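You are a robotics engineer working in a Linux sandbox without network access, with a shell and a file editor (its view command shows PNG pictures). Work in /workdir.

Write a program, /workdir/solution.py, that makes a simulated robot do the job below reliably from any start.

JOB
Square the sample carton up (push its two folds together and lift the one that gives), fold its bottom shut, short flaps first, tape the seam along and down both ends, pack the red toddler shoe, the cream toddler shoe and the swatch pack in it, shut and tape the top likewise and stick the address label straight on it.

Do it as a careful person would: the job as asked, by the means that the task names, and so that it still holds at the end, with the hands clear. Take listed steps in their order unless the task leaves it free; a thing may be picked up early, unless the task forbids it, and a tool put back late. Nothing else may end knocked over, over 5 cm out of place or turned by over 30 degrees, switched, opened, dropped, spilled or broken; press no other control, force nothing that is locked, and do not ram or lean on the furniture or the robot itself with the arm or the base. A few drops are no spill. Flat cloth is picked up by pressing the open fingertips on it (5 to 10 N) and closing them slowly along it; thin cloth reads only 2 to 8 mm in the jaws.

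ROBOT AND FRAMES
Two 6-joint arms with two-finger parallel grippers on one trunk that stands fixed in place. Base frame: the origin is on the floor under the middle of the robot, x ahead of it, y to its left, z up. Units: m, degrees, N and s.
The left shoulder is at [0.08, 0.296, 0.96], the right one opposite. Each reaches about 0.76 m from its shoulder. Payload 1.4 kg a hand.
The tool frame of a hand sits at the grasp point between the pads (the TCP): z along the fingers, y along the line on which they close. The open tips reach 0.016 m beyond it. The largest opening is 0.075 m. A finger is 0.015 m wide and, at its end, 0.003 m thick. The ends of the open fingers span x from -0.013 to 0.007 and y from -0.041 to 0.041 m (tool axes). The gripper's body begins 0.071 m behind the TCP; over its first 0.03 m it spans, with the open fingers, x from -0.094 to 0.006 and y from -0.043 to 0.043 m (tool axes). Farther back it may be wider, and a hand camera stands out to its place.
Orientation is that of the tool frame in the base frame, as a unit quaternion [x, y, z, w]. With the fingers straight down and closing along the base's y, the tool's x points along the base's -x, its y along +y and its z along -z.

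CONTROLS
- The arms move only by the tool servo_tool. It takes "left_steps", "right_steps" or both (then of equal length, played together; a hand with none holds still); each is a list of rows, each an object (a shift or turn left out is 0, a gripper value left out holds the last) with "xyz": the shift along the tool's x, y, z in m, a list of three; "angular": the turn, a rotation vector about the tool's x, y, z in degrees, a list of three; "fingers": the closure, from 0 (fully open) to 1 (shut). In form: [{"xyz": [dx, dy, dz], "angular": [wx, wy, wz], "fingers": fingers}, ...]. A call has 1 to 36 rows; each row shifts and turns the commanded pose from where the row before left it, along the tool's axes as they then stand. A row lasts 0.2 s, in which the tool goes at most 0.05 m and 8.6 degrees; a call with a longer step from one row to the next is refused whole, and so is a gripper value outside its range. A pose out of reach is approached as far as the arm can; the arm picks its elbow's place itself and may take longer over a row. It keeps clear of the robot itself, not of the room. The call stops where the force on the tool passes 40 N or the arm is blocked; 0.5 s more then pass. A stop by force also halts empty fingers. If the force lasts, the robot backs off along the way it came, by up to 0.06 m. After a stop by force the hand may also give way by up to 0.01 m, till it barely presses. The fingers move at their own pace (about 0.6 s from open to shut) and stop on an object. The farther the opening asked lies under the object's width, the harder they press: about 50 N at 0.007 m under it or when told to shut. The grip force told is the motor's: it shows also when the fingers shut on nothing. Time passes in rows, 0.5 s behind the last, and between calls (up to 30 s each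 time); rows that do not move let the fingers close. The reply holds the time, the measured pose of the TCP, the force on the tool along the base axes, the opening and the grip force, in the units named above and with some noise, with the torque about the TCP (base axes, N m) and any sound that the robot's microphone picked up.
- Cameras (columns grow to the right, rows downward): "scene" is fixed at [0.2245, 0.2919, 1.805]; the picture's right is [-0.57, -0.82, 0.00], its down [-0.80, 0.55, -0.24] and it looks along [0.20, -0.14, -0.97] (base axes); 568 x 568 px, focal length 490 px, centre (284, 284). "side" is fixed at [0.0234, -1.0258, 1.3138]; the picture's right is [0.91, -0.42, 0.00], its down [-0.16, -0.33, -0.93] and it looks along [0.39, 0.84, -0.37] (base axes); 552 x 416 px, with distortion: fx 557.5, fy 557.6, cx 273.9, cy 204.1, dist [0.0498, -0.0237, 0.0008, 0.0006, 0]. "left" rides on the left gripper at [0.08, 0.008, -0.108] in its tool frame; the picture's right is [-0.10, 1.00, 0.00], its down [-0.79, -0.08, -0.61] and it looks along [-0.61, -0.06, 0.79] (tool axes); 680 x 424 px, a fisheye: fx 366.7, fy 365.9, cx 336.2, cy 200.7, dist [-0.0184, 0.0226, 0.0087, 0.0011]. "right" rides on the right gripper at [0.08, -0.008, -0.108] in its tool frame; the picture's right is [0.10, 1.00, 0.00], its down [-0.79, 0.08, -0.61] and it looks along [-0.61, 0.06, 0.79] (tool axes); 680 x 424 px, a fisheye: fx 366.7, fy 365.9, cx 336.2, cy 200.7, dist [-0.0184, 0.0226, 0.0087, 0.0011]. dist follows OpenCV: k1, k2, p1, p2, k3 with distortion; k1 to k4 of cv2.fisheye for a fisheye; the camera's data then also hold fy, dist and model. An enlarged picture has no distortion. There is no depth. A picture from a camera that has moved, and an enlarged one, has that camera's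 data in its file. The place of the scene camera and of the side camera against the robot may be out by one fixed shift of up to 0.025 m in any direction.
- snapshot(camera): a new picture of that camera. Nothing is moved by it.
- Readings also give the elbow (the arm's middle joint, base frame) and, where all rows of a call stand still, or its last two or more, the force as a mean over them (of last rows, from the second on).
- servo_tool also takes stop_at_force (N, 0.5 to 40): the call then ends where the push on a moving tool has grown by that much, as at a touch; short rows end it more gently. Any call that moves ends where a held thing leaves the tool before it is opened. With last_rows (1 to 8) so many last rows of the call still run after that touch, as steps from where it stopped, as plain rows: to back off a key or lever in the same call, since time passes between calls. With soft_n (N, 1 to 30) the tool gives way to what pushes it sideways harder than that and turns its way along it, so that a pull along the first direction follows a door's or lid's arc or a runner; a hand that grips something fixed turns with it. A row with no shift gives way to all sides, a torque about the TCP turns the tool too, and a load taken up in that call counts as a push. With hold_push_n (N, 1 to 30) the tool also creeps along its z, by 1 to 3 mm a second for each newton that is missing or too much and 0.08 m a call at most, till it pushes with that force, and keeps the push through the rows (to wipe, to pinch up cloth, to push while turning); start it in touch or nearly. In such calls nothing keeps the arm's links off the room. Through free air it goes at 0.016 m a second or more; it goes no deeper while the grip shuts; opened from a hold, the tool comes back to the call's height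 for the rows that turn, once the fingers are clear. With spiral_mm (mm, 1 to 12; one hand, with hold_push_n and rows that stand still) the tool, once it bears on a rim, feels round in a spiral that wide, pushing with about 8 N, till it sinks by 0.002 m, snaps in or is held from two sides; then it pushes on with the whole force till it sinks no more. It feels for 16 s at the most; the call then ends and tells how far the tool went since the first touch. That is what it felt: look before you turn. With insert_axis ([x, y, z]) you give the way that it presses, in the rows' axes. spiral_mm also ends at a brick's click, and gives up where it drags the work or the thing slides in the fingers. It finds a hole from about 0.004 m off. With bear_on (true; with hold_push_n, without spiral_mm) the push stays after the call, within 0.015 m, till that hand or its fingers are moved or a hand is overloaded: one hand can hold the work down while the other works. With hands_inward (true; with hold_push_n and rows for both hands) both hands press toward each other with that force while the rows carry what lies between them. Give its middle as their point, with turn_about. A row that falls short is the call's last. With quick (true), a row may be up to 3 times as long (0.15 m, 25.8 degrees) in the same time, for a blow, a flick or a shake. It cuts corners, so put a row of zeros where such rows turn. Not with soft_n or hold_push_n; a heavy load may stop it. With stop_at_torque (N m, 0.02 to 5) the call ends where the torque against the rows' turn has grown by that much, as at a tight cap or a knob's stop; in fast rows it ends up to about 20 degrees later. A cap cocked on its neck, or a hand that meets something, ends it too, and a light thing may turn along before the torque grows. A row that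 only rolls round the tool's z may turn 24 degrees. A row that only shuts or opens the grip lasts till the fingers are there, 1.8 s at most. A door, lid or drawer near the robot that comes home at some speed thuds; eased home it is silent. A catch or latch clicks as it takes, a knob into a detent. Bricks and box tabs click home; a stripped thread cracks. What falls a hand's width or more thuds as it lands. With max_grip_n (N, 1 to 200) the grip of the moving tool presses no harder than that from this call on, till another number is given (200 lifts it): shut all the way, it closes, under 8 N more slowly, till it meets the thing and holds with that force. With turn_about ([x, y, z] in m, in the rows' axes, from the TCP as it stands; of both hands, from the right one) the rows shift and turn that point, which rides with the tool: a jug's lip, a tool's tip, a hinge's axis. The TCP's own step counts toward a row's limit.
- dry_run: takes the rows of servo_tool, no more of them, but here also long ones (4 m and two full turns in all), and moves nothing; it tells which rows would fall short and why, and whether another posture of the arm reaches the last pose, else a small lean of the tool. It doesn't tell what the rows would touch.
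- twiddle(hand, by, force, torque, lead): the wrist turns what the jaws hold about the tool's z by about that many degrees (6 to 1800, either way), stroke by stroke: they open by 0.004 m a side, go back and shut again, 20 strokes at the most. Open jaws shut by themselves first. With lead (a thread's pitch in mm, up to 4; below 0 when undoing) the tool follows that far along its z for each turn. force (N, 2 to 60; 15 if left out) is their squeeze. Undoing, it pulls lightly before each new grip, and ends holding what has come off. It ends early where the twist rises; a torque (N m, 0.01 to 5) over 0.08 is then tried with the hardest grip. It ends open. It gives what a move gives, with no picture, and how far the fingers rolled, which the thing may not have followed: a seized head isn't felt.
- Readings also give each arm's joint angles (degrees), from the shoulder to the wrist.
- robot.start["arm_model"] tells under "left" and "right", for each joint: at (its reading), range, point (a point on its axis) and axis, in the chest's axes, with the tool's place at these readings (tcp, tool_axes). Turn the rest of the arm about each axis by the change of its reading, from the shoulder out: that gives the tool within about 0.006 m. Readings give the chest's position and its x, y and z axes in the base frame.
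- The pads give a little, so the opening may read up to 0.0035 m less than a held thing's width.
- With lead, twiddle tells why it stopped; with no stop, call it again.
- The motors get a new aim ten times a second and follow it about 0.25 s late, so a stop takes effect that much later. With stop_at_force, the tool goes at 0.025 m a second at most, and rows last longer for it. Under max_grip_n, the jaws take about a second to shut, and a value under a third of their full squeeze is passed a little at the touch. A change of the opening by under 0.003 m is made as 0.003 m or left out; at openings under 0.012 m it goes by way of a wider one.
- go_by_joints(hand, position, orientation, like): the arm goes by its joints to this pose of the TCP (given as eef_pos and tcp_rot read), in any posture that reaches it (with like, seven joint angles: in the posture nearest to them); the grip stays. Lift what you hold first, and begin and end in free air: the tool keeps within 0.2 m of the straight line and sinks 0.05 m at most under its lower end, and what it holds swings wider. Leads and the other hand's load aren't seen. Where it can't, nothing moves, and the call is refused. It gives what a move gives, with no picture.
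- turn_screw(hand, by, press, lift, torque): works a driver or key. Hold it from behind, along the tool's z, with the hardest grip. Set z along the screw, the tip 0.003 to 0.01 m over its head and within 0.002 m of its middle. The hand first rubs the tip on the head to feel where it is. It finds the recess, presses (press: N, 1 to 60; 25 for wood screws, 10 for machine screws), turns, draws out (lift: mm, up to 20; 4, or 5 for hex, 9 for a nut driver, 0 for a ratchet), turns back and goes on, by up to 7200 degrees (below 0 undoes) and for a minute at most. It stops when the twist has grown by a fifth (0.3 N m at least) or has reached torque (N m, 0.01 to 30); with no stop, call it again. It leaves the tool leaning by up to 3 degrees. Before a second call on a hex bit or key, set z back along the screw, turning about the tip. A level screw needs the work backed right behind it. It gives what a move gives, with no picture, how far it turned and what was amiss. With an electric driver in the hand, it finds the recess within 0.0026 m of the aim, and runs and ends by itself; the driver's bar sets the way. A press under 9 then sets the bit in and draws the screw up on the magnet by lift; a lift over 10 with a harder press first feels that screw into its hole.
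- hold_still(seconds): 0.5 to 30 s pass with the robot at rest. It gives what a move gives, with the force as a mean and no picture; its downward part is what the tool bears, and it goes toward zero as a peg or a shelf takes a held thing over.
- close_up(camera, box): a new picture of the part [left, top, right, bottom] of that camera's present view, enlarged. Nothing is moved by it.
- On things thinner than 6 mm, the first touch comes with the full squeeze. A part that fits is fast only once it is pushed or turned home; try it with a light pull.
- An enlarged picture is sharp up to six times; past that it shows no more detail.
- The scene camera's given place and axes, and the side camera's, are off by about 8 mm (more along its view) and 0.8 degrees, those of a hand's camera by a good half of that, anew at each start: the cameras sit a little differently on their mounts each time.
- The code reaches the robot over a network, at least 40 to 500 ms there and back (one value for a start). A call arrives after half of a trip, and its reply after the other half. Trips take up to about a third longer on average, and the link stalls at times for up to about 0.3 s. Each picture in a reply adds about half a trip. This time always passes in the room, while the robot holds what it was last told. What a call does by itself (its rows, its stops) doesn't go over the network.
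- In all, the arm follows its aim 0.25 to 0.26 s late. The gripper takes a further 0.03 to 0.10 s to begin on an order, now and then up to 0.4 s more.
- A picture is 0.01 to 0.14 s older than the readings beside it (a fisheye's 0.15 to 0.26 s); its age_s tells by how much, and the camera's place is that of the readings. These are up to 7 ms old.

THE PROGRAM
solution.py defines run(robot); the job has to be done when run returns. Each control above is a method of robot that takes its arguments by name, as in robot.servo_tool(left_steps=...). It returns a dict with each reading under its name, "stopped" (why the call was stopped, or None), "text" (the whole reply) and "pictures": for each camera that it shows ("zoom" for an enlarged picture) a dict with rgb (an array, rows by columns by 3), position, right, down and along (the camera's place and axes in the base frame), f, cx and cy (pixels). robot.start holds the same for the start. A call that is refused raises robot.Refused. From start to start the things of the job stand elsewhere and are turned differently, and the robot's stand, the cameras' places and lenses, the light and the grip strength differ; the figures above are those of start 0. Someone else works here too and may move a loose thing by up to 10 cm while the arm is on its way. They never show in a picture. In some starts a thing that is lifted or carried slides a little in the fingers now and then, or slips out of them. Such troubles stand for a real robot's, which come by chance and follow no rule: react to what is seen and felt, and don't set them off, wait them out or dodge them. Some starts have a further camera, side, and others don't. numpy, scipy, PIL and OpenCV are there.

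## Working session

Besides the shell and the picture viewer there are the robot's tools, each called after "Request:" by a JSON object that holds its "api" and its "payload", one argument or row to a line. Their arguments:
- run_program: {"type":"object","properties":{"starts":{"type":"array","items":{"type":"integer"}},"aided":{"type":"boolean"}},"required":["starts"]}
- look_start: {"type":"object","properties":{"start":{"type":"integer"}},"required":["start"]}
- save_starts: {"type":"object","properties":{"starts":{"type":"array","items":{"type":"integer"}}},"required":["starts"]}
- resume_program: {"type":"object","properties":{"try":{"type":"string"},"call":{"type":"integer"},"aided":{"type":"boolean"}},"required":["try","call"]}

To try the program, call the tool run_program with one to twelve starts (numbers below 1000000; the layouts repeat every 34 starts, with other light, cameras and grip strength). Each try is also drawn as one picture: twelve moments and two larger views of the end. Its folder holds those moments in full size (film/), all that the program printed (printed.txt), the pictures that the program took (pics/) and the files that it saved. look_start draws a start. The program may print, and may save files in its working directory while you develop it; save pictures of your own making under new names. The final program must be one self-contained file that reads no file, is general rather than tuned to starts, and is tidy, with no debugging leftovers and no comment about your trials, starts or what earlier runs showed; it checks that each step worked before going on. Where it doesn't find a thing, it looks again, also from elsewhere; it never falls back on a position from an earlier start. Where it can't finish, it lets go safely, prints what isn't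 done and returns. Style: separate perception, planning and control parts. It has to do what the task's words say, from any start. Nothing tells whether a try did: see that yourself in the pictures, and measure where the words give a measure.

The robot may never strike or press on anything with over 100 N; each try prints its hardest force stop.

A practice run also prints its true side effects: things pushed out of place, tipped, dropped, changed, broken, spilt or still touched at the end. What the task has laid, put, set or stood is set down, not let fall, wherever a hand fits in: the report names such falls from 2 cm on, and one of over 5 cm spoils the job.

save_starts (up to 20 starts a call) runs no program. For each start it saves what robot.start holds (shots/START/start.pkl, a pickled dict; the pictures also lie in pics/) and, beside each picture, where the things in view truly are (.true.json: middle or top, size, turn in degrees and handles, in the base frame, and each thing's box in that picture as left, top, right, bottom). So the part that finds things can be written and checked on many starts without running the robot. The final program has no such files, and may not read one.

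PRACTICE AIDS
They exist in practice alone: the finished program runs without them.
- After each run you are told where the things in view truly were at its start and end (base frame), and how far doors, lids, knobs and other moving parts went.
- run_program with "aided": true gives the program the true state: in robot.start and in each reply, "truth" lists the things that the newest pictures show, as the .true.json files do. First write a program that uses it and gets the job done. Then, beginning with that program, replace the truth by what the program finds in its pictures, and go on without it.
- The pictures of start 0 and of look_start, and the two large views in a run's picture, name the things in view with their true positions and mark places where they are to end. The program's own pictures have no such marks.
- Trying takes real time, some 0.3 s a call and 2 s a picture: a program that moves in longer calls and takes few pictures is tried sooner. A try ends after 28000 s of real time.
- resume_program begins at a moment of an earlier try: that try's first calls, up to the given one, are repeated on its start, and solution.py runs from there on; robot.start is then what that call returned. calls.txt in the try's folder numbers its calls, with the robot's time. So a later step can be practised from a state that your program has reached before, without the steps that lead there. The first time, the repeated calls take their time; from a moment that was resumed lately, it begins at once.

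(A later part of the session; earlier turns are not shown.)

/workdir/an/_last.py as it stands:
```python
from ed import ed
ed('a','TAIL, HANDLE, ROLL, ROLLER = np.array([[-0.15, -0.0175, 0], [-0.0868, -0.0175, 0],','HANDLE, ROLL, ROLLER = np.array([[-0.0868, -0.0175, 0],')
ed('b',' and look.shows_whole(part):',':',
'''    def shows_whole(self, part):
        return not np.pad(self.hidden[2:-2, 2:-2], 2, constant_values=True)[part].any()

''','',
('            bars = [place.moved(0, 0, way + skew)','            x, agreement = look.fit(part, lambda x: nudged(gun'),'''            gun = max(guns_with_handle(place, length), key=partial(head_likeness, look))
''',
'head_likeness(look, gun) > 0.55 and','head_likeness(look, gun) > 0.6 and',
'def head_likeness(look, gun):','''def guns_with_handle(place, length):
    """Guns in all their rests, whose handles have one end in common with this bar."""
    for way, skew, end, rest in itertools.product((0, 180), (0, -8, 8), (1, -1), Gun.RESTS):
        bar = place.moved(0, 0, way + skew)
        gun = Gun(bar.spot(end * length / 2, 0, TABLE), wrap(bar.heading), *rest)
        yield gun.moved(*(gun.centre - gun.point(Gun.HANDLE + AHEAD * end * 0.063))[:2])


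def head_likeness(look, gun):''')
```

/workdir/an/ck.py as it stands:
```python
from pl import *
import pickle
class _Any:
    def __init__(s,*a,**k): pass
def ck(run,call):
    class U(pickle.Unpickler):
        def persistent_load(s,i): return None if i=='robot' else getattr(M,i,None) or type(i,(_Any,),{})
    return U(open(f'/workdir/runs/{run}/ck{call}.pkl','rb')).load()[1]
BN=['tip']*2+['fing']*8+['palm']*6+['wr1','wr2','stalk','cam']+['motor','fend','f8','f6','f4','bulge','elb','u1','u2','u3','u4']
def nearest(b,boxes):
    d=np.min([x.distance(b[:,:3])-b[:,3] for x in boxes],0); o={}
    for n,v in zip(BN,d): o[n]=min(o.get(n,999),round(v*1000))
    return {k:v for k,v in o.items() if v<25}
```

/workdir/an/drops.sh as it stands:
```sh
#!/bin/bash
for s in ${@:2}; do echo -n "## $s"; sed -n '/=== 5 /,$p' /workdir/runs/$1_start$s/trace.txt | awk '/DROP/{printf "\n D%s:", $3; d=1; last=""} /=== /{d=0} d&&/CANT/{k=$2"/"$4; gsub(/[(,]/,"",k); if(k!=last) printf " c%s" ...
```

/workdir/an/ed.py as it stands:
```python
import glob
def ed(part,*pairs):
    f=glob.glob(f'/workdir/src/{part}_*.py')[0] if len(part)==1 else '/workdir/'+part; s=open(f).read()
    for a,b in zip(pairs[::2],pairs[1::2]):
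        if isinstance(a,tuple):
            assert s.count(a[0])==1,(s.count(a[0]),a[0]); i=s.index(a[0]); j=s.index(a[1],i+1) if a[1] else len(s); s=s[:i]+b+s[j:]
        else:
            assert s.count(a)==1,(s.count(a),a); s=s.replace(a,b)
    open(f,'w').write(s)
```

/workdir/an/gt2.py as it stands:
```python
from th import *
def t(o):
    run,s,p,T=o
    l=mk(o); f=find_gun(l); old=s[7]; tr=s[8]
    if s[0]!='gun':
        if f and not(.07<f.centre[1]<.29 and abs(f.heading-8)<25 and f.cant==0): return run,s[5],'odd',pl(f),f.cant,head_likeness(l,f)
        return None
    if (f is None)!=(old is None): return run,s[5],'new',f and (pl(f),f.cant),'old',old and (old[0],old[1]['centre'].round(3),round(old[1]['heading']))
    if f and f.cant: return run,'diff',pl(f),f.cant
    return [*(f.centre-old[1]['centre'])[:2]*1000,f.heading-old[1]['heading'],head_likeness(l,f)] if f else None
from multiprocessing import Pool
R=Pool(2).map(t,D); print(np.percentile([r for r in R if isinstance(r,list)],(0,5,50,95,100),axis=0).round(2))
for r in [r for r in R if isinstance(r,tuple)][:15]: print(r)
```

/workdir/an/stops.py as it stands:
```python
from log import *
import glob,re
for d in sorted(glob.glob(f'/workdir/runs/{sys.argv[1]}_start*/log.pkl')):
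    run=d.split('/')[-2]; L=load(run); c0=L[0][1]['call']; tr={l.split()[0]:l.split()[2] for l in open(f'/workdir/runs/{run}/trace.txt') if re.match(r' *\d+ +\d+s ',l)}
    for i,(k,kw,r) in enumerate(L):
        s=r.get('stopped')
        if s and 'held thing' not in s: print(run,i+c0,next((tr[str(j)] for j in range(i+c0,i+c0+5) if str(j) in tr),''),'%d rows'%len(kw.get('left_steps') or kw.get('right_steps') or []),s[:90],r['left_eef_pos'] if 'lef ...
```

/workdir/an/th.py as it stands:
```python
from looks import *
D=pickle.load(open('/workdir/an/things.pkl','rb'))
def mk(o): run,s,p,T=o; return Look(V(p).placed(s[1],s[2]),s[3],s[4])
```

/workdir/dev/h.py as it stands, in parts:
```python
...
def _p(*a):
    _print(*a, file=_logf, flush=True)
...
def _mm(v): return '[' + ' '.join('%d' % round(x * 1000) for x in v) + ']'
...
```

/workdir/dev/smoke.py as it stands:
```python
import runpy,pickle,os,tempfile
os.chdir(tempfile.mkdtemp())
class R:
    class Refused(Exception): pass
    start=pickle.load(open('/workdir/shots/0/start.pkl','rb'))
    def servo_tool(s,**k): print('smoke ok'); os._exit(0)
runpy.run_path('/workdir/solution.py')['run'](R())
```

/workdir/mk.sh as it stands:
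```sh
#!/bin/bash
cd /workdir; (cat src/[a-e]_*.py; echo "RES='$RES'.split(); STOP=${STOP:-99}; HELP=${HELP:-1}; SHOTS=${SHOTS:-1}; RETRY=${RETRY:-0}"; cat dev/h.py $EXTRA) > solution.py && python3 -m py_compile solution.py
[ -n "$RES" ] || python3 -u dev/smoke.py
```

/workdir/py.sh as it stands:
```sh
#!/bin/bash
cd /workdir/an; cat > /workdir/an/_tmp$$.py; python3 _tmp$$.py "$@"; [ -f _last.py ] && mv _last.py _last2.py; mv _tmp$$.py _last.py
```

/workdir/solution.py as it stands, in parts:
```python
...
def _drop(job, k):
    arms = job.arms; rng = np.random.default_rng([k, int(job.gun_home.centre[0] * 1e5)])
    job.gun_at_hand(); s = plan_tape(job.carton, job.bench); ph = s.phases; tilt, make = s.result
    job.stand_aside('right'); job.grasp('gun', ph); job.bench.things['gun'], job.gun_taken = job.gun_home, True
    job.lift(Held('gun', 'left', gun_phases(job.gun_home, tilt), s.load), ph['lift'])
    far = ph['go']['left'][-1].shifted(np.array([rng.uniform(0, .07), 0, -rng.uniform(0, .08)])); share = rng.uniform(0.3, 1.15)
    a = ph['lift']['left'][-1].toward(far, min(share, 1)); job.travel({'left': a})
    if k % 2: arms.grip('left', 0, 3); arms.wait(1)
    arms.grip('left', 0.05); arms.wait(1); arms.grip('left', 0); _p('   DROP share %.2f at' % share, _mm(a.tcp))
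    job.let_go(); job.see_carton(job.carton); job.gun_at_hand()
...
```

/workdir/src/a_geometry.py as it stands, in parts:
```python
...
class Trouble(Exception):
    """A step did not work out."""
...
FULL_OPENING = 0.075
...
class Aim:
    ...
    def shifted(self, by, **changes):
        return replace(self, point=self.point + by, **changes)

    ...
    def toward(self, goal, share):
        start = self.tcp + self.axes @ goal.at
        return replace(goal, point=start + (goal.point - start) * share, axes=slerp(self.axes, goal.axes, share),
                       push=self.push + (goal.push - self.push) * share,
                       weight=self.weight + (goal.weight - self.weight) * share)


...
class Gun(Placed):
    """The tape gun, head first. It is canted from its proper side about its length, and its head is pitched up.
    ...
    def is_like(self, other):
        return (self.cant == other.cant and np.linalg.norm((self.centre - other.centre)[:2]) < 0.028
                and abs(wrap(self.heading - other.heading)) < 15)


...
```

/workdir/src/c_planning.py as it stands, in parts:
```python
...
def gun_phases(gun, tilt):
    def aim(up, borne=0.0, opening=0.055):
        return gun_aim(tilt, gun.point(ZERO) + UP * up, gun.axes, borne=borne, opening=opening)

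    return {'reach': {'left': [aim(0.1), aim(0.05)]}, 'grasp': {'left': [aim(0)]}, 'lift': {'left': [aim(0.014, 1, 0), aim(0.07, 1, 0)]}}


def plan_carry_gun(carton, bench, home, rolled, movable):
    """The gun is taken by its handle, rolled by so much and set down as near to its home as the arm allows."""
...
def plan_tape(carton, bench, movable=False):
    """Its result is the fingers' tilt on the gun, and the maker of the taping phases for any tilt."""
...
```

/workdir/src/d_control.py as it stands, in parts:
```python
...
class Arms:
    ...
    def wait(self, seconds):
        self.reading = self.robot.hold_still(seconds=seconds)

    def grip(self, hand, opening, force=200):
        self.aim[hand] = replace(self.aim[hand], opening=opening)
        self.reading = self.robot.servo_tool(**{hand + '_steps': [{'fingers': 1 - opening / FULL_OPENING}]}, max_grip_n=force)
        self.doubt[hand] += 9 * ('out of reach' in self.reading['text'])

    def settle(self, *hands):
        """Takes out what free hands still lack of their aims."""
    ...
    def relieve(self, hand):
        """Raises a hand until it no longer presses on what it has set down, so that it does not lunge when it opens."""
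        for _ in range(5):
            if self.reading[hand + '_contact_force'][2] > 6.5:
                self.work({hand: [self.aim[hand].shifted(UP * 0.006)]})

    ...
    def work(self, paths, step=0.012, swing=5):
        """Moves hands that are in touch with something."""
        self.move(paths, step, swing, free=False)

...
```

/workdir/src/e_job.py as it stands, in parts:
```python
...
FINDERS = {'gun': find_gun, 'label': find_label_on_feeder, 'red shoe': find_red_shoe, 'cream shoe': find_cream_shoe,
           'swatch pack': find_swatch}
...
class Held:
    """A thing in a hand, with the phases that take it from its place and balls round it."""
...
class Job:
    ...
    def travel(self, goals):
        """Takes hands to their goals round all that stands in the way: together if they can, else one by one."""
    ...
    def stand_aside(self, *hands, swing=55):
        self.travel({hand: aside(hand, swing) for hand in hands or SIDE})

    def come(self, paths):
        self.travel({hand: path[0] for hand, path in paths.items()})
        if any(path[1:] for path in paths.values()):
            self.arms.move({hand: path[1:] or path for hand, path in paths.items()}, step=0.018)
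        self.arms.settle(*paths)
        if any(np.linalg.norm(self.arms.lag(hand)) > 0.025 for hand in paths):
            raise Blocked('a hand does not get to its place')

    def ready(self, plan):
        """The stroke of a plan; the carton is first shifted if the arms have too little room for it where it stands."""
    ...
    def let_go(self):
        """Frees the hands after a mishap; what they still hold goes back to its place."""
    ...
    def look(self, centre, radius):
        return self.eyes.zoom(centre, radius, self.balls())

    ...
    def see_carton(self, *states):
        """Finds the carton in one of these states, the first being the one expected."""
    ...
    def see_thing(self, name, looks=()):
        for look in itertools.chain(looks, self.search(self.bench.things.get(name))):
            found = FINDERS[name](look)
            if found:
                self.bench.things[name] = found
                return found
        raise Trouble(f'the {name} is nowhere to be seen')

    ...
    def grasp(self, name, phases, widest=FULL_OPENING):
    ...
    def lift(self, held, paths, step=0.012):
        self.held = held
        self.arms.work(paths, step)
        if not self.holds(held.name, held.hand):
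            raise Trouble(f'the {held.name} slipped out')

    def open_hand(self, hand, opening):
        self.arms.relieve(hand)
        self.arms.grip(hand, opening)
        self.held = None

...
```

```bash
cd /workdir && ./py.sh <<'E'
from ed import ed
ed('e','''        arms.settle(hand)
        arms.grip(hand, 0, self.bench''','''        arms.settle(hand)
        self.pinch(name, phases, widest)

    def pinch(self, name, phases, widest=FULL_OPENING):
        arms, (hand,) = self.arms, phases['grasp']
        arms.grip(hand, 0, self.bench''',
('''    @retried
    def gun_at_hand''','''    @retried
    def tape_left_half'''),'''    @retried
    def gun_at_hand(self):
        """Finds the gun. Where someone else has put it is its new home; one that has fallen is first brought back."""
        for _ in range(6):
            self.stand_aside('left', swing=95 if self.gun_taken else 55)
            gun = self.see_thing('gun')
            if not gun.cant and not self.gun_taken or gun.is_like(self.gun_home):
                break
            for name, known in self.bench.things.items():
                self.bench.things[name] = FINDERS[name](self.look(known.centre, 0.25)) or known
            stroke = self.ready(partial(plan_fetch_gun, home=self.gun_home))
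            if stroke.result.is_like(gun):
                break
            self.fetch_gun(stroke)
        else:
            raise Trouble('the gun does not lie right')
        self.gun_taken = False
        if np.linalg.norm((gun.centre - self.gun_home.centre)[:2]) > 0.028:
            self.gun_home = gun

    def fetch_gun(self, stroke):
        """The fingers go down as far as they can, for the gun may have fallen on something."""
        arms, phases = self.arms, stroke.phases
        self.come(phases['reach'])
        arms.work(phases['grasp'], 0.008)
        arms.relieve('left')
        self.gun_taken = True
        self.pinch('gun', phases)
        self.lift(Held('gun', 'left', phases, stroke.load), phases['lift'])
        self.travel({'left': phases['over']['left'][0]})
        arms.work(phases['lay'], 0.008)
        opened, *away = phases['go']['left']
        self.open_hand('left', opened.opening)
        self.bench.things['gun'] = stroke.result
        arms.work({'left': away})

''')
E
cat > dev/x_drop.py <<'E'

_steps = Job.steps
def _drop(job, k):
    arms = job.arms; rng = np.random.default_rng([k, 7, int(job.gun_home.centre[0] * 1e5)])
    job.gun_at_hand(); home = job.gun_home
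    if k in (0, 2):
        todo = [(-86, Gun(np.array([rng.uniform(.68, .77), home.centre[1] + .06, .78]), rng.uniform(-110, -70)))] if k == 0 else [(-86, home), (-62, home)]
        for rolled, goal in todo:
            s = plan_carry_gun(job.carton, replace(job.bench, depth=.6), goal, rolled, False); _p('   PUT %.1f' % s.strain, _mm(s.result.centre), s.result.heading, s.result.cant)
            if s.strain > 2: break
            job.fetch_gun(s); job.stand_aside('left', swing=95); job.see_thing('gun')
        _p('   DROP share put')
    else:
        s = plan_tape(job.carton, job.bench); ph = s.phases; tilt, make = s.result
        job.stand_aside('right'); job.grasp('gun', ph); job.bench.things['gun'], job.gun_taken = job.gun_home, True
        job.lift(Held('gun', 'left', gun_phases(job.gun_home, tilt), s.load), ph['lift'])
        far = ph['go']['left'][-1].shifted(np.array([rng.uniform(0, .1), 0, -rng.uniform(0, .08)])); share = rng.uniform(0.3, 1.15)
        a = ph['lift']['left'][-1].toward(far, min(share, 1)); job.travel({'left': a})
        arms.grip('left', 0.05); arms.wait(1); arms.grip('left', 0); _p('   DROP share %.2f at' % share, _mm(a.tcp))
    job.let_go(); job.see_carton(job.carton); job.gun_at_hand()
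Job.steps = lambda job: _steps(job)[:5] + [('drop', partial(_drop, job, k)) for k in (1, 2, 3, 4, 0)]
TRIES = 3
E
HELP=0 SHOTS=0 RETRY=1 EXTRA=dev/x_drop.py ./mk.sh; cd an; python3 fetch.py | cut -c1-200 | head -8
```

```text
smoke ok
064_start106 home (0.59 0.21 4)
  (0.80 0.35 -107) c270: 1.2 l:reach@grasp 1.2 {'grip': -0.056, 'short': 0.02, 'tilt': -12.0, 'lean': 70.0, 'goal_x': -0.034, 'goal_y': 0.026, 'goal_turn': -43.0, 'flip': 0} -> (0.56 0.23 -38) c270 [2
  (0.56 0.23 -38) c270: 0.0  {'grip': -0.066, 'short': 0.0, 'tilt': 21.0, 'lean': -4.0, 'goal_x': 0.002, 'goal_y': 0.016, 'goal_turn': -10.0, 'flip': 0} -> (0.59 0.22 -5) c332 [1s]
  HOME
064_start109 home (0.49 0.23 15)
  (0.78 0.28 -110) c270: 0.2  {'grip': -0.057, 'short': 0.012, 'tilt': -4.0, 'lean': 64.0, 'goal_x': -0.005, 'goal_y': 0.021, 'goal_turn': -32.0, 'flip': 0} -> (0.48 0.25 -16) c270 [2s]
  (0.48 0.25 -16) c270: 0.0  {'grip': -0.067, 'short': 0.0, 'tilt': 25.0, 'lean': -5.0, 'goal_x': -0.0, 'goal_y': 0.004, 'goal_turn': -15.0, 'flip': 0} -> (0.48 0.23 0) c332 [1s]
  (0.48 0.23 0) c0: 0.0  {'grip': -0.066, 'short': 0.0, 'tilt': 20.0, 'lean': 0.0, 'goal_x': 0.0, 'goal_y': 0.0, 'goal_turn': 0.0, 'flip': 0} -> (0.49 0.23 15) c0 [0s]
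```

Request:
{"api": "run_program", "payload": {
  "starts": [104,106,108,109,110],
  "aided": true
}}

```text
start 104: the program ran to its end; ended at 1051 s after 461 calls; force stops 0; side effects: none; picture: runs/066_start104/film.png
truly, at the start (base frame, m): toddler shoe middle [0.448, 0.265, 0.762], turned -1.0 degrees; sample carton inside top [0.406, -0.073, 0.828], turned -89.0 degrees; toddler shoe middle [0.413, 0.405, 0.763], turned 123.0 degrees; swatch pack middle [0.65, 0.285, 0.752], turned -148.0 degrees; address label middle [0.405, -0.438, 0.815], turned -103.0 degrees; sample carton front bottom flap middle [0.357, -0.073, 0.742], turned to 0.0 degrees (shut 90.0, open 0.0); sample carton back bottom flap middle [0.359, -0.243, 0.752], turned to 0.0 degrees (shut 90.0, open 0.0); sample carton left bottom flap middle [0.361, -0.038, 0.749], turned to 0.0 degrees (shut 90.0, open 0.0); sample carton right bottom flap middle [0.363, -0.278, 0.745], turned to -0.0 degrees (shut 90.0, open 0.0); sample carton back wall middle [0.452, -0.242, 0.752], turned to 178.0 degrees (shut 90.0, open 0.0); sample carton left wall middle [0.451, -0.037, 0.749], turned to 2.0 degrees (shut 90.0, open 0.0); sample carton front top flap middle [0.545, -0.071, 0.742], turned to 0.0 degrees (shut 90.0, open 0.0); sample carton left top flap middle [0.541, -0.036, 0.749], turned to 0.0 degrees (shut 90.0, open 0.0); sample carton back top flap middle [0.546, -0.241, 0.752], turned to 0.0 degrees (shut 90.0, open 0.0); label feeder middle [0.431, -0.443, 0.777], turned -103.0 degrees; red tape gun middle [0.511, 0.14, 0.769], turned 8.0 degrees
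truly, at the end (base frame, m): sample carton middle [0.401, -0.199, 0.876], turned -113.0 degrees; toddler shoe middle [0.465, 0.18, 0.762], turned 12.0 degrees; sample carton inside top [0.481, -0.232, 0.921], turned -113.0 degrees; toddler shoe middle [0.413, 0.405, 0.763], turned 123.0 degrees; swatch pack middle [0.653, 0.287, 0.752], turned -148.0 degrees; address label middle [0.405, -0.438, 0.815], turned -103.0 degrees; sample carton right wall middle [0.433, -0.347, 0.876], turned to 88.0 degrees (shut 90.0, open 0.0); sample carton right bottom flap middle [0.45, -0.309, 0.916], turned to 99.8 degrees (shut 90.0, open 0.0); red tape gun middle [0.505, 0.125, 0.767], turned 10.0 degrees; sample carton right top flap middle [0.433, -0.347, 0.787], turned to 0.0 degrees (shut 90.0, open 0.0); sample carton back bottom flap middle [0.527, -0.258, 0.953], turned to 53.3 degrees (shut 90.0, open 0.0); sample carton front bottom flap middle [0.433, -0.212, 0.953], turned to 53.4 degrees (shut 90.0, open 0.0); label feeder middle [0.431, -0.443, 0.777], turned -103.0 degrees; sample carton back wall middle [0.559, -0.271, 0.876], turned to 92.0 degrees (shut 90.0, open 0.0); sample carton left bottom flap middle [0.509, -0.162, 0.921], turned to 93.2 degrees (shut 90.0, open 0.0); sample carton left wall middle [0.527, -0.123, 0.876], turned to 88.0 degrees (shut 90.0, open 0.0)
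truly, parts that move: sample carton front bottom flap turns from 90 (shut) to 0 (open) degrees: 0 at the start, 0 to 90.6 on the way, 53.4 at the end; sample carton back bottom flap turns from 90 (shut) to 0 (open) degrees: 0 at the start, -5.2 to 90.4 on the way, 53.3 at the end; sample carton left bottom flap turns from 90 (shut) to 0 (open) degrees: 0 at the start, 0 to 153.1 on the way, 93.2 at the end; sample carton right bottom flap turns from 90 (shut) to 0 (open) degrees: -0 at the start, -0 to 163.6 on the way, 99.8 at the end; sample carton back wall turns from 90 (shut) to 0 (open) degrees: 178 at the start, 45 to 178 on the way, 92 at the end; sample carton left wall turns from 90 (shut) to 0 (open) degrees: 2 at the start, 2 to 135 on the way, 88 at the end; sample carton front top flap turns from 90 (shut) to 0 (open) degrees: 0 at the start, -0.9 to 1.5 on the way, 0.1 at the end; sample carton left top flap turns from 90 (shut) to 0 (open) degrees: 0 at the start, 0 to 0 on the way, -0 at the end
Trying again: the fingers missed the gun.
Trying again: the fingers missed the gun.
FAILED 6 drop GivenUp(Missed('the fingers missed the gun'))

start 106: the program ran to its end; ended at 280 s after 106 calls; force stops 0; side effects: none; picture: runs/066_start106/film.png
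truly, at the start (base frame, m): toddler shoe middle [0.532, 0.359, 0.762], turned -160.0 degrees; sample carton inside top [0.463, 0.017, 0.828], turned -83.0 degrees; toddler shoe middle [0.543, 0.508, 0.763], turned 174.0 degrees; swatch pack middle [0.674, 0.367, 0.752], turned -167.0 degrees; address label middle [0.589, -0.348, 0.815], turned -106.0 degrees; sample carton left bottom flap middle [0.413, 0.046, 0.749], turned to 0.0 degrees (shut 90.0, open 0.0); sample carton front bottom flap middle [0.414, 0.011, 0.742], turned to 0.0 degrees (shut 90.0, open 0.0); sample carton back bottom flap middle [0.435, -0.158, 0.752], turned to 0.0 degrees (shut 90.0, open 0.0); sample carton left wall middle [0.503, 0.057, 0.749], turned to 2.0 degrees (shut 90.0, open 0.0); sample carton right bottom flap middle [0.443, -0.192, 0.745], turned to -0.0 degrees (shut 90.0, open 0.0); sample carton back wall middle [0.528, -0.146, 0.752], turned to 178.0 degrees (shut 90.0, open 0.0); sample carton right wall middle [0.533, -0.181, 0.745], turned to 2.0 degrees (shut 90.0, open 0.0); sample carton left top flap middle [0.592, 0.068, 0.749], turned to 0.0 degrees (shut 90.0, open 0.0); sample carton front top flap middle [0.6, 0.034, 0.742], turned to 0.0 degrees (shut 90.0, open 0.0); sample carton back top flap middle [0.621, -0.135, 0.752], turned to 0.0 degrees (shut 90.0, open 0.0)
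truly, at the end (base frame, m): sample carton middle [0.442, -0.066, 0.876], turned -115.0 degrees; toddler shoe middle [0.532, 0.359, 0.762], turned -160.0 degrees; sample carton inside top [0.521, -0.102, 0.921], turned -115.0 degrees; toddler shoe middle [0.543, 0.508, 0.763], turned 174.0 degrees; swatch pack middle [0.674, 0.367, 0.752], turned -167.0 degrees; address label middle [0.589, -0.348, 0.815], turned -106.0 degrees
truly, parts that move: sample carton left bottom flap turns from 90 (shut) to 0 (open) degrees: 0 at the start, 0 to 152.5 on the way, 92.7 at the end; sample carton front bottom flap turns from 90 (shut) to 0 (open) degrees: 0 at the start, 0 to 4.4 on the way, 2.7 at the end; sample carton back bottom flap turns from 90 (shut) to 0 (open) degrees: 0 at the start, -5 to 38.2 on the way, 38.2 at the end; sample carton left wall turns from 90 (shut) to 0 (open) degrees: 2 at the start, 2 to 135 on the way, 87.9 at the end; sample carton right bottom flap turns from 90 (shut) to 0 (open) degrees: -0 at the start, -0 to 161.1 on the way, 98.5 at the end; sample carton back wall turns from 90 (shut) to 0 (open) degrees: 178 at the start, 45 to 178 on the way, 92.1 at the end; sample carton right wall turns from 90 (shut) to 0 (open) degrees: 2 at the start, 2 to 135 on the way, 87.8 at the end; sample carton left top flap turns from 90 (shut) to 0 (open) degrees: 0 at the start, 0 to 0 on the way, -0 at the end
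Trying again: a flap does not go down.
FAILED 4 fold the long bottom flaps Trouble('the carton is not as it should be')

start 108: the program ran to its end; ended at 472 s after 158 calls; force stops 0; side effects: none; picture: runs/066_start108/film.png
truly, at the start (base frame, m): toddler shoe middle [0.427, 0.28, 0.762], turned -4.0 degrees; sample carton inside top [0.286, -0.027, 0.828], turned -90.0 degrees; toddler shoe middle [0.474, 0.439, 0.763], turned 127.0 degrees; swatch pack middle [0.31, 0.474, 0.752], turned -150.0 degrees; address label middle [0.423, -0.44, 0.815], turned -57.0 degrees; sample carton left bottom flap middle [0.241, 0.008, 0.749], turned to 0.0 degrees (shut 90.0, open 0.0); sample carton front bottom flap middle [0.237, -0.027, 0.742], turned to 0.0 degrees (shut 90.0, open 0.0); sample carton left wall middle [0.331, 0.009, 0.749], turned to 2.0 degrees (shut 90.0, open 0.0); sample carton left top flap middle [0.42, 0.009, 0.749], turned to 0.0 degrees (shut 90.0, open 0.0); sample carton back bottom flap middle [0.237, -0.197, 0.752], turned to 0.0 degrees (shut 90.0, open 0.0); sample carton front top flap middle [0.424, -0.026, 0.742], turned to 0.0 degrees (shut 90.0, open 0.0); sample carton back wall middle [0.331, -0.196, 0.752], turned to 178.0 degrees (shut 90.0, open 0.0); red tape gun middle [0.409, 0.151, 0.769], turned 9.0 degrees; sample carton right bottom flap middle [0.241, -0.232, 0.745], turned to -0.0 degrees (shut 90.0, open 0.0); sample carton right wall middle [0.331, -0.232, 0.745], turned to 2.0 degrees (shut 90.0, open 0.0); sample carton back top flap middle [0.425, -0.196, 0.752], turned to 0.0 degrees (shut 90.0, open 0.0)
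truly, at the end (base frame, m): sample carton middle [0.303, -0.111, 0.876], turned -91.0 degrees; toddler shoe middle [0.427, 0.28, 0.762], turned -4.0 degrees; sample carton inside top [0.39, -0.113, 0.921], turned -91.0 degrees; toddler shoe middle [0.474, 0.439, 0.763], turned 127.0 degrees; swatch pack middle [0.31, 0.474, 0.752], turned -150.0 degrees; address label middle [0.423, -0.44, 0.815], turned -57.0 degrees; red tape gun middle [0.375, 0.159, 0.789], turned -4.0 degrees; sample carton left wall middle [0.393, 0.01, 0.876], turned to 90.3 degrees (shut 90.0, open 0.0); sample carton left top flap middle [0.393, 0.01, 0.787], turned to -0.0 degrees (shut 90.0, open 0.0); sample carton left bottom flap middle [0.392, -0.033, 0.919], turned to 95.4 degrees (shut 90.0, open 0.0); sample carton front bottom flap middle [0.338, -0.112, 0.953], turned to 53.6 degrees (shut 90.0, open 0.0); sample carton front top flap middle [0.304, -0.111, 0.783], turned to 0.8 degrees (shut 90.0, open 0.0); sample carton back bottom flap middle [0.442, -0.112, 0.953], turned to 53.6 degrees (shut 90.0, open 0.0); sample carton back wall middle [0.477, -0.113, 0.876], turned to 89.7 degrees (shut 90.0, open 0.0); sample carton back top flap middle [0.475, -0.113, 0.783], turned to 2.0 degrees (shut 90.0, open 0.0); sample carton right bottom flap middle [0.388, -0.191, 0.917], turned to 98.4 degrees (shut 90.0, open 0.0)
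truly, parts that move: sample carton left bottom flap turns from 90 (shut) to 0 (open) degrees: 0 at the start, 0 to 156.2 on the way, 95.4 at the end; sample carton front bottom flap turns from 90 (shut) to 0 (open) degrees: 0 at the start, -1.5 to 90.7 on the way, 53.6 at the end; sample carton left wall turns from 90 (shut) to 0 (open) degrees: 2 at the start, 2 to 135 on the way, 90.3 at the end; sample carton left top flap turns from 90 (shut) to 0 (open) degrees: 0 at the start, 0 to 0 on the way, -0 at the end; sample carton back bottom flap turns from 90 (shut) to 0 (open) degrees: 0 at the start, -5.8 to 90.7 on the way, 53.6 at the end; sample carton front top flap turns from 90 (shut) to 0 (open) degrees: 0 at the start, 0 to 3.6 on the way, 0.8 at the end; sample carton back wall turns from 90 (shut) to 0 (open) degrees: 178 at the start, 45 to 178 on the way, 89.7 at the end; sample carton right bottom flap turns from 90 (shut) to 0 (open) degrees: -0 at the start, -0 to 161.1 on the way, 98.4 at the end
FAILED 6 drop Missed('the fingers missed the gun')

start 109: the program ran to its end; ended at 1202 s after 464 calls; force stops 0; side effects: none; picture: runs/066_start109/film.png
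truly, at the start (base frame, m): toddler shoe middle [0.395, 0.512, 0.762], turned -162.0 degrees; sample carton inside top [0.405, 0.054, 0.828], turned -84.0 degrees; toddler shoe middle [0.423, 0.388, 0.763], turned -142.0 degrees; swatch pack middle [0.622, 0.432, 0.752], turned -39.0 degrees; address label middle [0.586, -0.396, 0.815], turned -77.0 degrees; sample carton back bottom flap middle [0.373, -0.12, 0.752], turned to 0.0 degrees (shut 90.0, open 0.0); sample carton front bottom flap middle [0.356, 0.049, 0.742], turned to 0.0 degrees (shut 90.0, open 0.0); sample carton left bottom flap middle [0.356, 0.084, 0.749], turned to 0.0 degrees (shut 90.0, open 0.0); sample carton right bottom flap middle [0.38, -0.155, 0.745], turned to -0.0 degrees (shut 90.0, open 0.0); sample carton back wall middle [0.466, -0.111, 0.752], turned to 178.0 degrees (shut 90.0, open 0.0); sample carton left wall middle [0.446, 0.093, 0.749], turned to 2.0 degrees (shut 90.0, open 0.0); sample carton right wall middle [0.47, -0.146, 0.745], turned to 2.0 degrees (shut 90.0, open 0.0); sample carton back top flap middle [0.559, -0.101, 0.752], turned to 0.0 degrees (shut 90.0, open 0.0); sample carton front top flap middle [0.543, 0.068, 0.742], turned to 0.0 degrees (shut 90.0, open 0.0); sample carton left top flap middle [0.535, 0.102, 0.749], turned to 0.0 degrees (shut 90.0, open 0.0); sample carton right top flap middle [0.559, -0.137, 0.745], turned to -0.0 degrees (shut 90.0, open 0.0)
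truly, at the end (base frame, m): sample carton middle [0.346, -0.133, 0.876], turned -99.0 degrees; toddler shoe middle [0.395, 0.512, 0.762], turned -162.0 degrees; sample carton inside top [0.432, -0.147, 0.921], turned -99.0 degrees; toddler shoe middle [0.423, 0.393, 0.763], turned -142.0 degrees; swatch pack middle [0.622, 0.432, 0.752], turned -39.0 degrees; address label middle [0.586, -0.396, 0.815], turned -77.0 degrees; sample carton right wall middle [0.411, -0.269, 0.876], turned to 88.4 degrees (shut 90.0, open 0.0); sample carton right bottom flap middle [0.419, -0.227, 0.917], turned to 98.6 degrees (shut 90.0, open 0.0); sample carton right top flap middle [0.411, -0.269, 0.787], turned to -0.0 degrees (shut 90.0, open 0.0); cream jar middle [0.427, -0.767, 0.763], turned -85.0 degrees; sample carton front bottom flap middle [0.38, -0.138, 0.953], turned to 53.5 degrees (shut 90.0, open 0.0)
truly, parts that move: sample carton back bottom flap turns from 90 (shut) to 0 (open) degrees: 0 at the start, -5 to 90.6 on the way, 52.1 at the end; sample carton front bottom flap turns from 90 (shut) to 0 (open) degrees: 0 at the start, -0.4 to 90.7 on the way, 53.5 at the end; sample carton left bottom flap turns from 90 (shut) to 0 (open) degrees: 0 at the start, 0 to 156.8 on the way, 95.6 at the end; sample carton right bottom flap turns from 90 (shut) to 0 (open) degrees: -0 at the start, -0 to 161.4 on the way, 98.6 at the end; sample carton back wall turns from 90 (shut) to 0 (open) degrees: 178 at the start, 45 to 178 on the way, 91.6 at the end; sample carton left wall turns from 90 (shut) to 0 (open) degrees: 2 at the start, 2 to 135 on the way, 88.4 at the end; sample carton right wall turns from 90 (shut) to 0 (open) degrees: 2 at the start, 2 to 135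 on the way, 88.4 at the end; sample carton back top flap turns from 90 (shut) to 0 (open) degrees: 0 at the start, 0 to 4.3 on the way, 1.3 at the end
done 1201.9

start 110: the program ran to its end; ended at 424 s after 154 calls; force stops 0; side effects: none; picture: runs/066_start110/film.png
truly, at the start (base frame, m): sample carton middle [0.384, 0.043, 0.742], turned -91.0 degrees; toddler shoe middle [0.318, 0.348, 0.762], turned 1.0 degrees; sample carton inside top [0.34, 0.043, 0.828], turned -91.0 degrees; toddler shoe middle [0.535, 0.468, 0.763], turned -95.0 degrees; swatch pack middle [0.447, 0.458, 0.752], turned -164.0 degrees; address label middle [0.345, -0.347, 0.815], turned -91.0 degrees; label feeder middle [0.371, -0.347, 0.777], turned -91.0 degrees; red tape gun middle [0.4, 0.231, 0.769], turned 9.0 degrees; sample carton left bottom flap middle [0.295, 0.079, 0.749], turned to 0.0 degrees (shut 90.0, open 0.0); sample carton left wall middle [0.385, 0.078, 0.749], turned to 2.0 degrees (shut 90.0, open 0.0); sample carton right bottom flap middle [0.292, -0.161, 0.745], turned to -0.0 degrees (shut 90.0, open 0.0); sample carton front bottom flap middle [0.291, 0.044, 0.742], turned to 0.0 degrees (shut 90.0, open 0.0); sample carton right wall middle [0.382, -0.163, 0.745], turned to 2.0 degrees (shut 90.0, open 0.0); sample carton left top flap middle [0.475, 0.077, 0.749], turned to 0.0 degrees (shut 90.0, open 0.0); sample carton back bottom flap middle [0.289, -0.126, 0.752], turned to 0.0 degrees (shut 90.0, open 0.0); sample carton back wall middle [0.383, -0.127, 0.752], turned to 178.0 degrees (shut 90.0, open 0.0)
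truly, at the end (base frame, m): sample carton middle [0.357, -0.06, 0.876], turned -114.0 degrees; toddler shoe middle [0.318, 0.348, 0.762], turned 1.0 degrees; sample carton inside top [0.436, -0.095, 0.921], turned -114.0 degrees; toddler shoe middle [0.535, 0.468, 0.763], turned -95.0 degrees; swatch pack middle [0.447, 0.458, 0.752], turned -164.0 degrees; address label middle [0.345, -0.347, 0.815], turned -91.0 degrees; red tape gun middle [0.379, 0.253, 0.789], turned 6.0 degrees; sample carton left wall middle [0.485, 0.016, 0.876], turned to 90.0 degrees (shut 90.0, open 0.0); sample carton left top flap middle [0.485, 0.016, 0.787], turned to -0.0 degrees (shut 90.0, open 0.0); sample carton left bottom flap middle [0.468, -0.023, 0.919], turned to 96.2 degrees (shut 90.0, open 0.0); sample carton front top flap middle [0.357, -0.061, 0.783], turned to 0.4 degrees (shut 90.0, open 0.0); sample carton front bottom flap middle [0.388, -0.074, 0.953], turned to 53.6 degrees (shut 90.0, open 0.0); cream jar middle [0.244, -0.741, 0.763], turned -91.0 degrees; label feeder middle [0.371, -0.347, 0.777], turned -91.0 degrees; buffing brush middle [0.321, -0.777, 0.761], turned -87.0 degrees; sample carton right wall middle [0.387, -0.207, 0.876], turned to 90.0 degrees (shut 90.0, open 0.0)
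truly, parts that move: sample carton left bottom flap turns from 90 (shut) to 0 (open) degrees: 0 at the start, 0 to 157.6 on the way, 96.2 at the end; sample carton left wall turns from 90 (shut) to 0 (open) degrees: 2 at the start, 2 to 135 on the way, 90 at the end; sample carton right bottom flap turns from 90 (shut) to 0 (open) degrees: -0 at the start, -0 to 159.6 on the way, 97.4 at the end; sample carton front bottom flap turns from 90 (shut) to 0 (open) degrees: 0 at the start, 0 to 90.7 on the way, 53.6 at the end; sample carton right wall turns from 90 (shut) to 0 (open) degrees: 2 at the start, 2 to 135 on the way, 90 at the end; sample carton left top flap turns from 90 (shut) to 0 (open) degrees: 0 at the start, 0 to 0 on the way, -0 at the end; sample carton back bottom flap turns from 90 (shut) to 0 (open) degrees: 0 at the start, -4.1 to 90.7 on the way, 53.6 at the end; sample carton back wall turns from 90 (shut) to 0 (open) degrees: 178 at the start, 45 to 178 on the way, 90 at the end
FAILED 6 drop Missed('the fingers missed the gun')
```

```bash
cd /workdir; an/drops.sh 066 104 106 108 109 110; cd an; python3 stops.py 066; grep -h PUT ../runs/066_*/trace.txt | cut -c1-60
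```

```text
## 104
 D1.11: 586,125,6* 586,125,6 s0.00 g21@158 502,122,7
 Dput: cNone/176 cNone/174 cNone/176 cNone/175 c180/176 461,207,-3 cNone/175 s1.00 g7@296 !the fingers missed the gun. c180/176 460,221,-15 cNone/176 s1.07 g26@337 c180/176 510,122,6 cNone/176 s0.84 g51@398 c180/176 514,121,6 cNone/176 s1.86 g45@457 !GivenUp(Missed('the fingers mi
## 106
## 108
 D0.68: 422,160,5
## 109
 D0.65: 505,238,9
 Dput: c180/False 426,315,0* 426,317,0* s1.47 g21@196 473,237,18* s0.08 g23@216 c270/90 533,304,-36 cNone/90 s0.00 g33@257 c270/False 468,222,16 468,222,16 s0.86 g34@291 542,225,-11 542,225,-11 s0.00 g21@309 487,231,16
 D0.94: 518,242,16 519,242,16 s0.00 g21@353 480,232,17
 D0.76: c0/12 543,323,-81* 537,324,-73* s0.00 g21@417 491,238,17
 Dput: 661,177,-29 660,179,-29 s0.00 g21@456 484,234,15 !
## 110
 D0.38: 531,306,-48 532,306,-48 s0.00 g21@122 396,232,10
   PUT 0.0 [509 103 740] 10.56803100141661 -86
   PUT 0.0 [506 121 740] 8.20059033106494 208
   PUT 0.0 [424 130 740] 4.414083633507648 -86
   PUT 0.1 [409 142 740] 8.253065816871885 208
   PUT 0.0 [490 230 740] 15.96109017681701 -86
   PUT 0.0 [485 228 740] 18.76617801119832 208
   PUT 0.0 [691 247 780] -14.660311968393387 -86
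   PUT 0.0 [430 229 740] 9.020240522831372 -86
   PUT 0.0 [407 229 740] 8.885518149288387 208
```

```bash
cd /workdir && cp -r src bak/src_c15a && ls && wc src/* && cat mk.sh && ls runs 2>/dev/null | tail -30
```

```text
__pycache__
an
b.sh
bak
dev
last.sh
mk.sh
mont.py
pics
plot.py
py.sh
runs
shots
solution.py
sq.sh
src
start0
t.sh
u.sh
v.sh
   395   2016  15462 src/a_geometry.py
   547   3414  29908 src/b_perception.py
   817   5900  47969 src/c_planning.py
   207   1233  10903 src/d_control.py
   762   3250  34338 src/e_job.py
  2728  15813 138580 total
#!/bin/bash
cd /workdir; (cat src/[a-e]_*.py; echo "RES='$RES'.split(); STOP=${STOP:-99}; HELP=${HELP:-1}; SHOTS=${SHOTS:-1}; RETRY=${RETRY:-0}"; cat dev/h.py $EXTRA) > solution.py && python3 -m py_compile solution.py
[ -n "$RES" ] || python3 -u dev/smoke.py
062_start88
062_start89
062_start97
062_start98
062_start99
064_start104
064_start105
064_start106
064_start107
064_start108
064_start109
064_start110
064_start111
064_start112
064_start89
064_start98
064_start99
065_start104
065_start105
065_start106
065_start107
065_start108
065_start109
065_start110
065_start111
066_start104
066_start106
066_start108
066_start109
066_start110
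```

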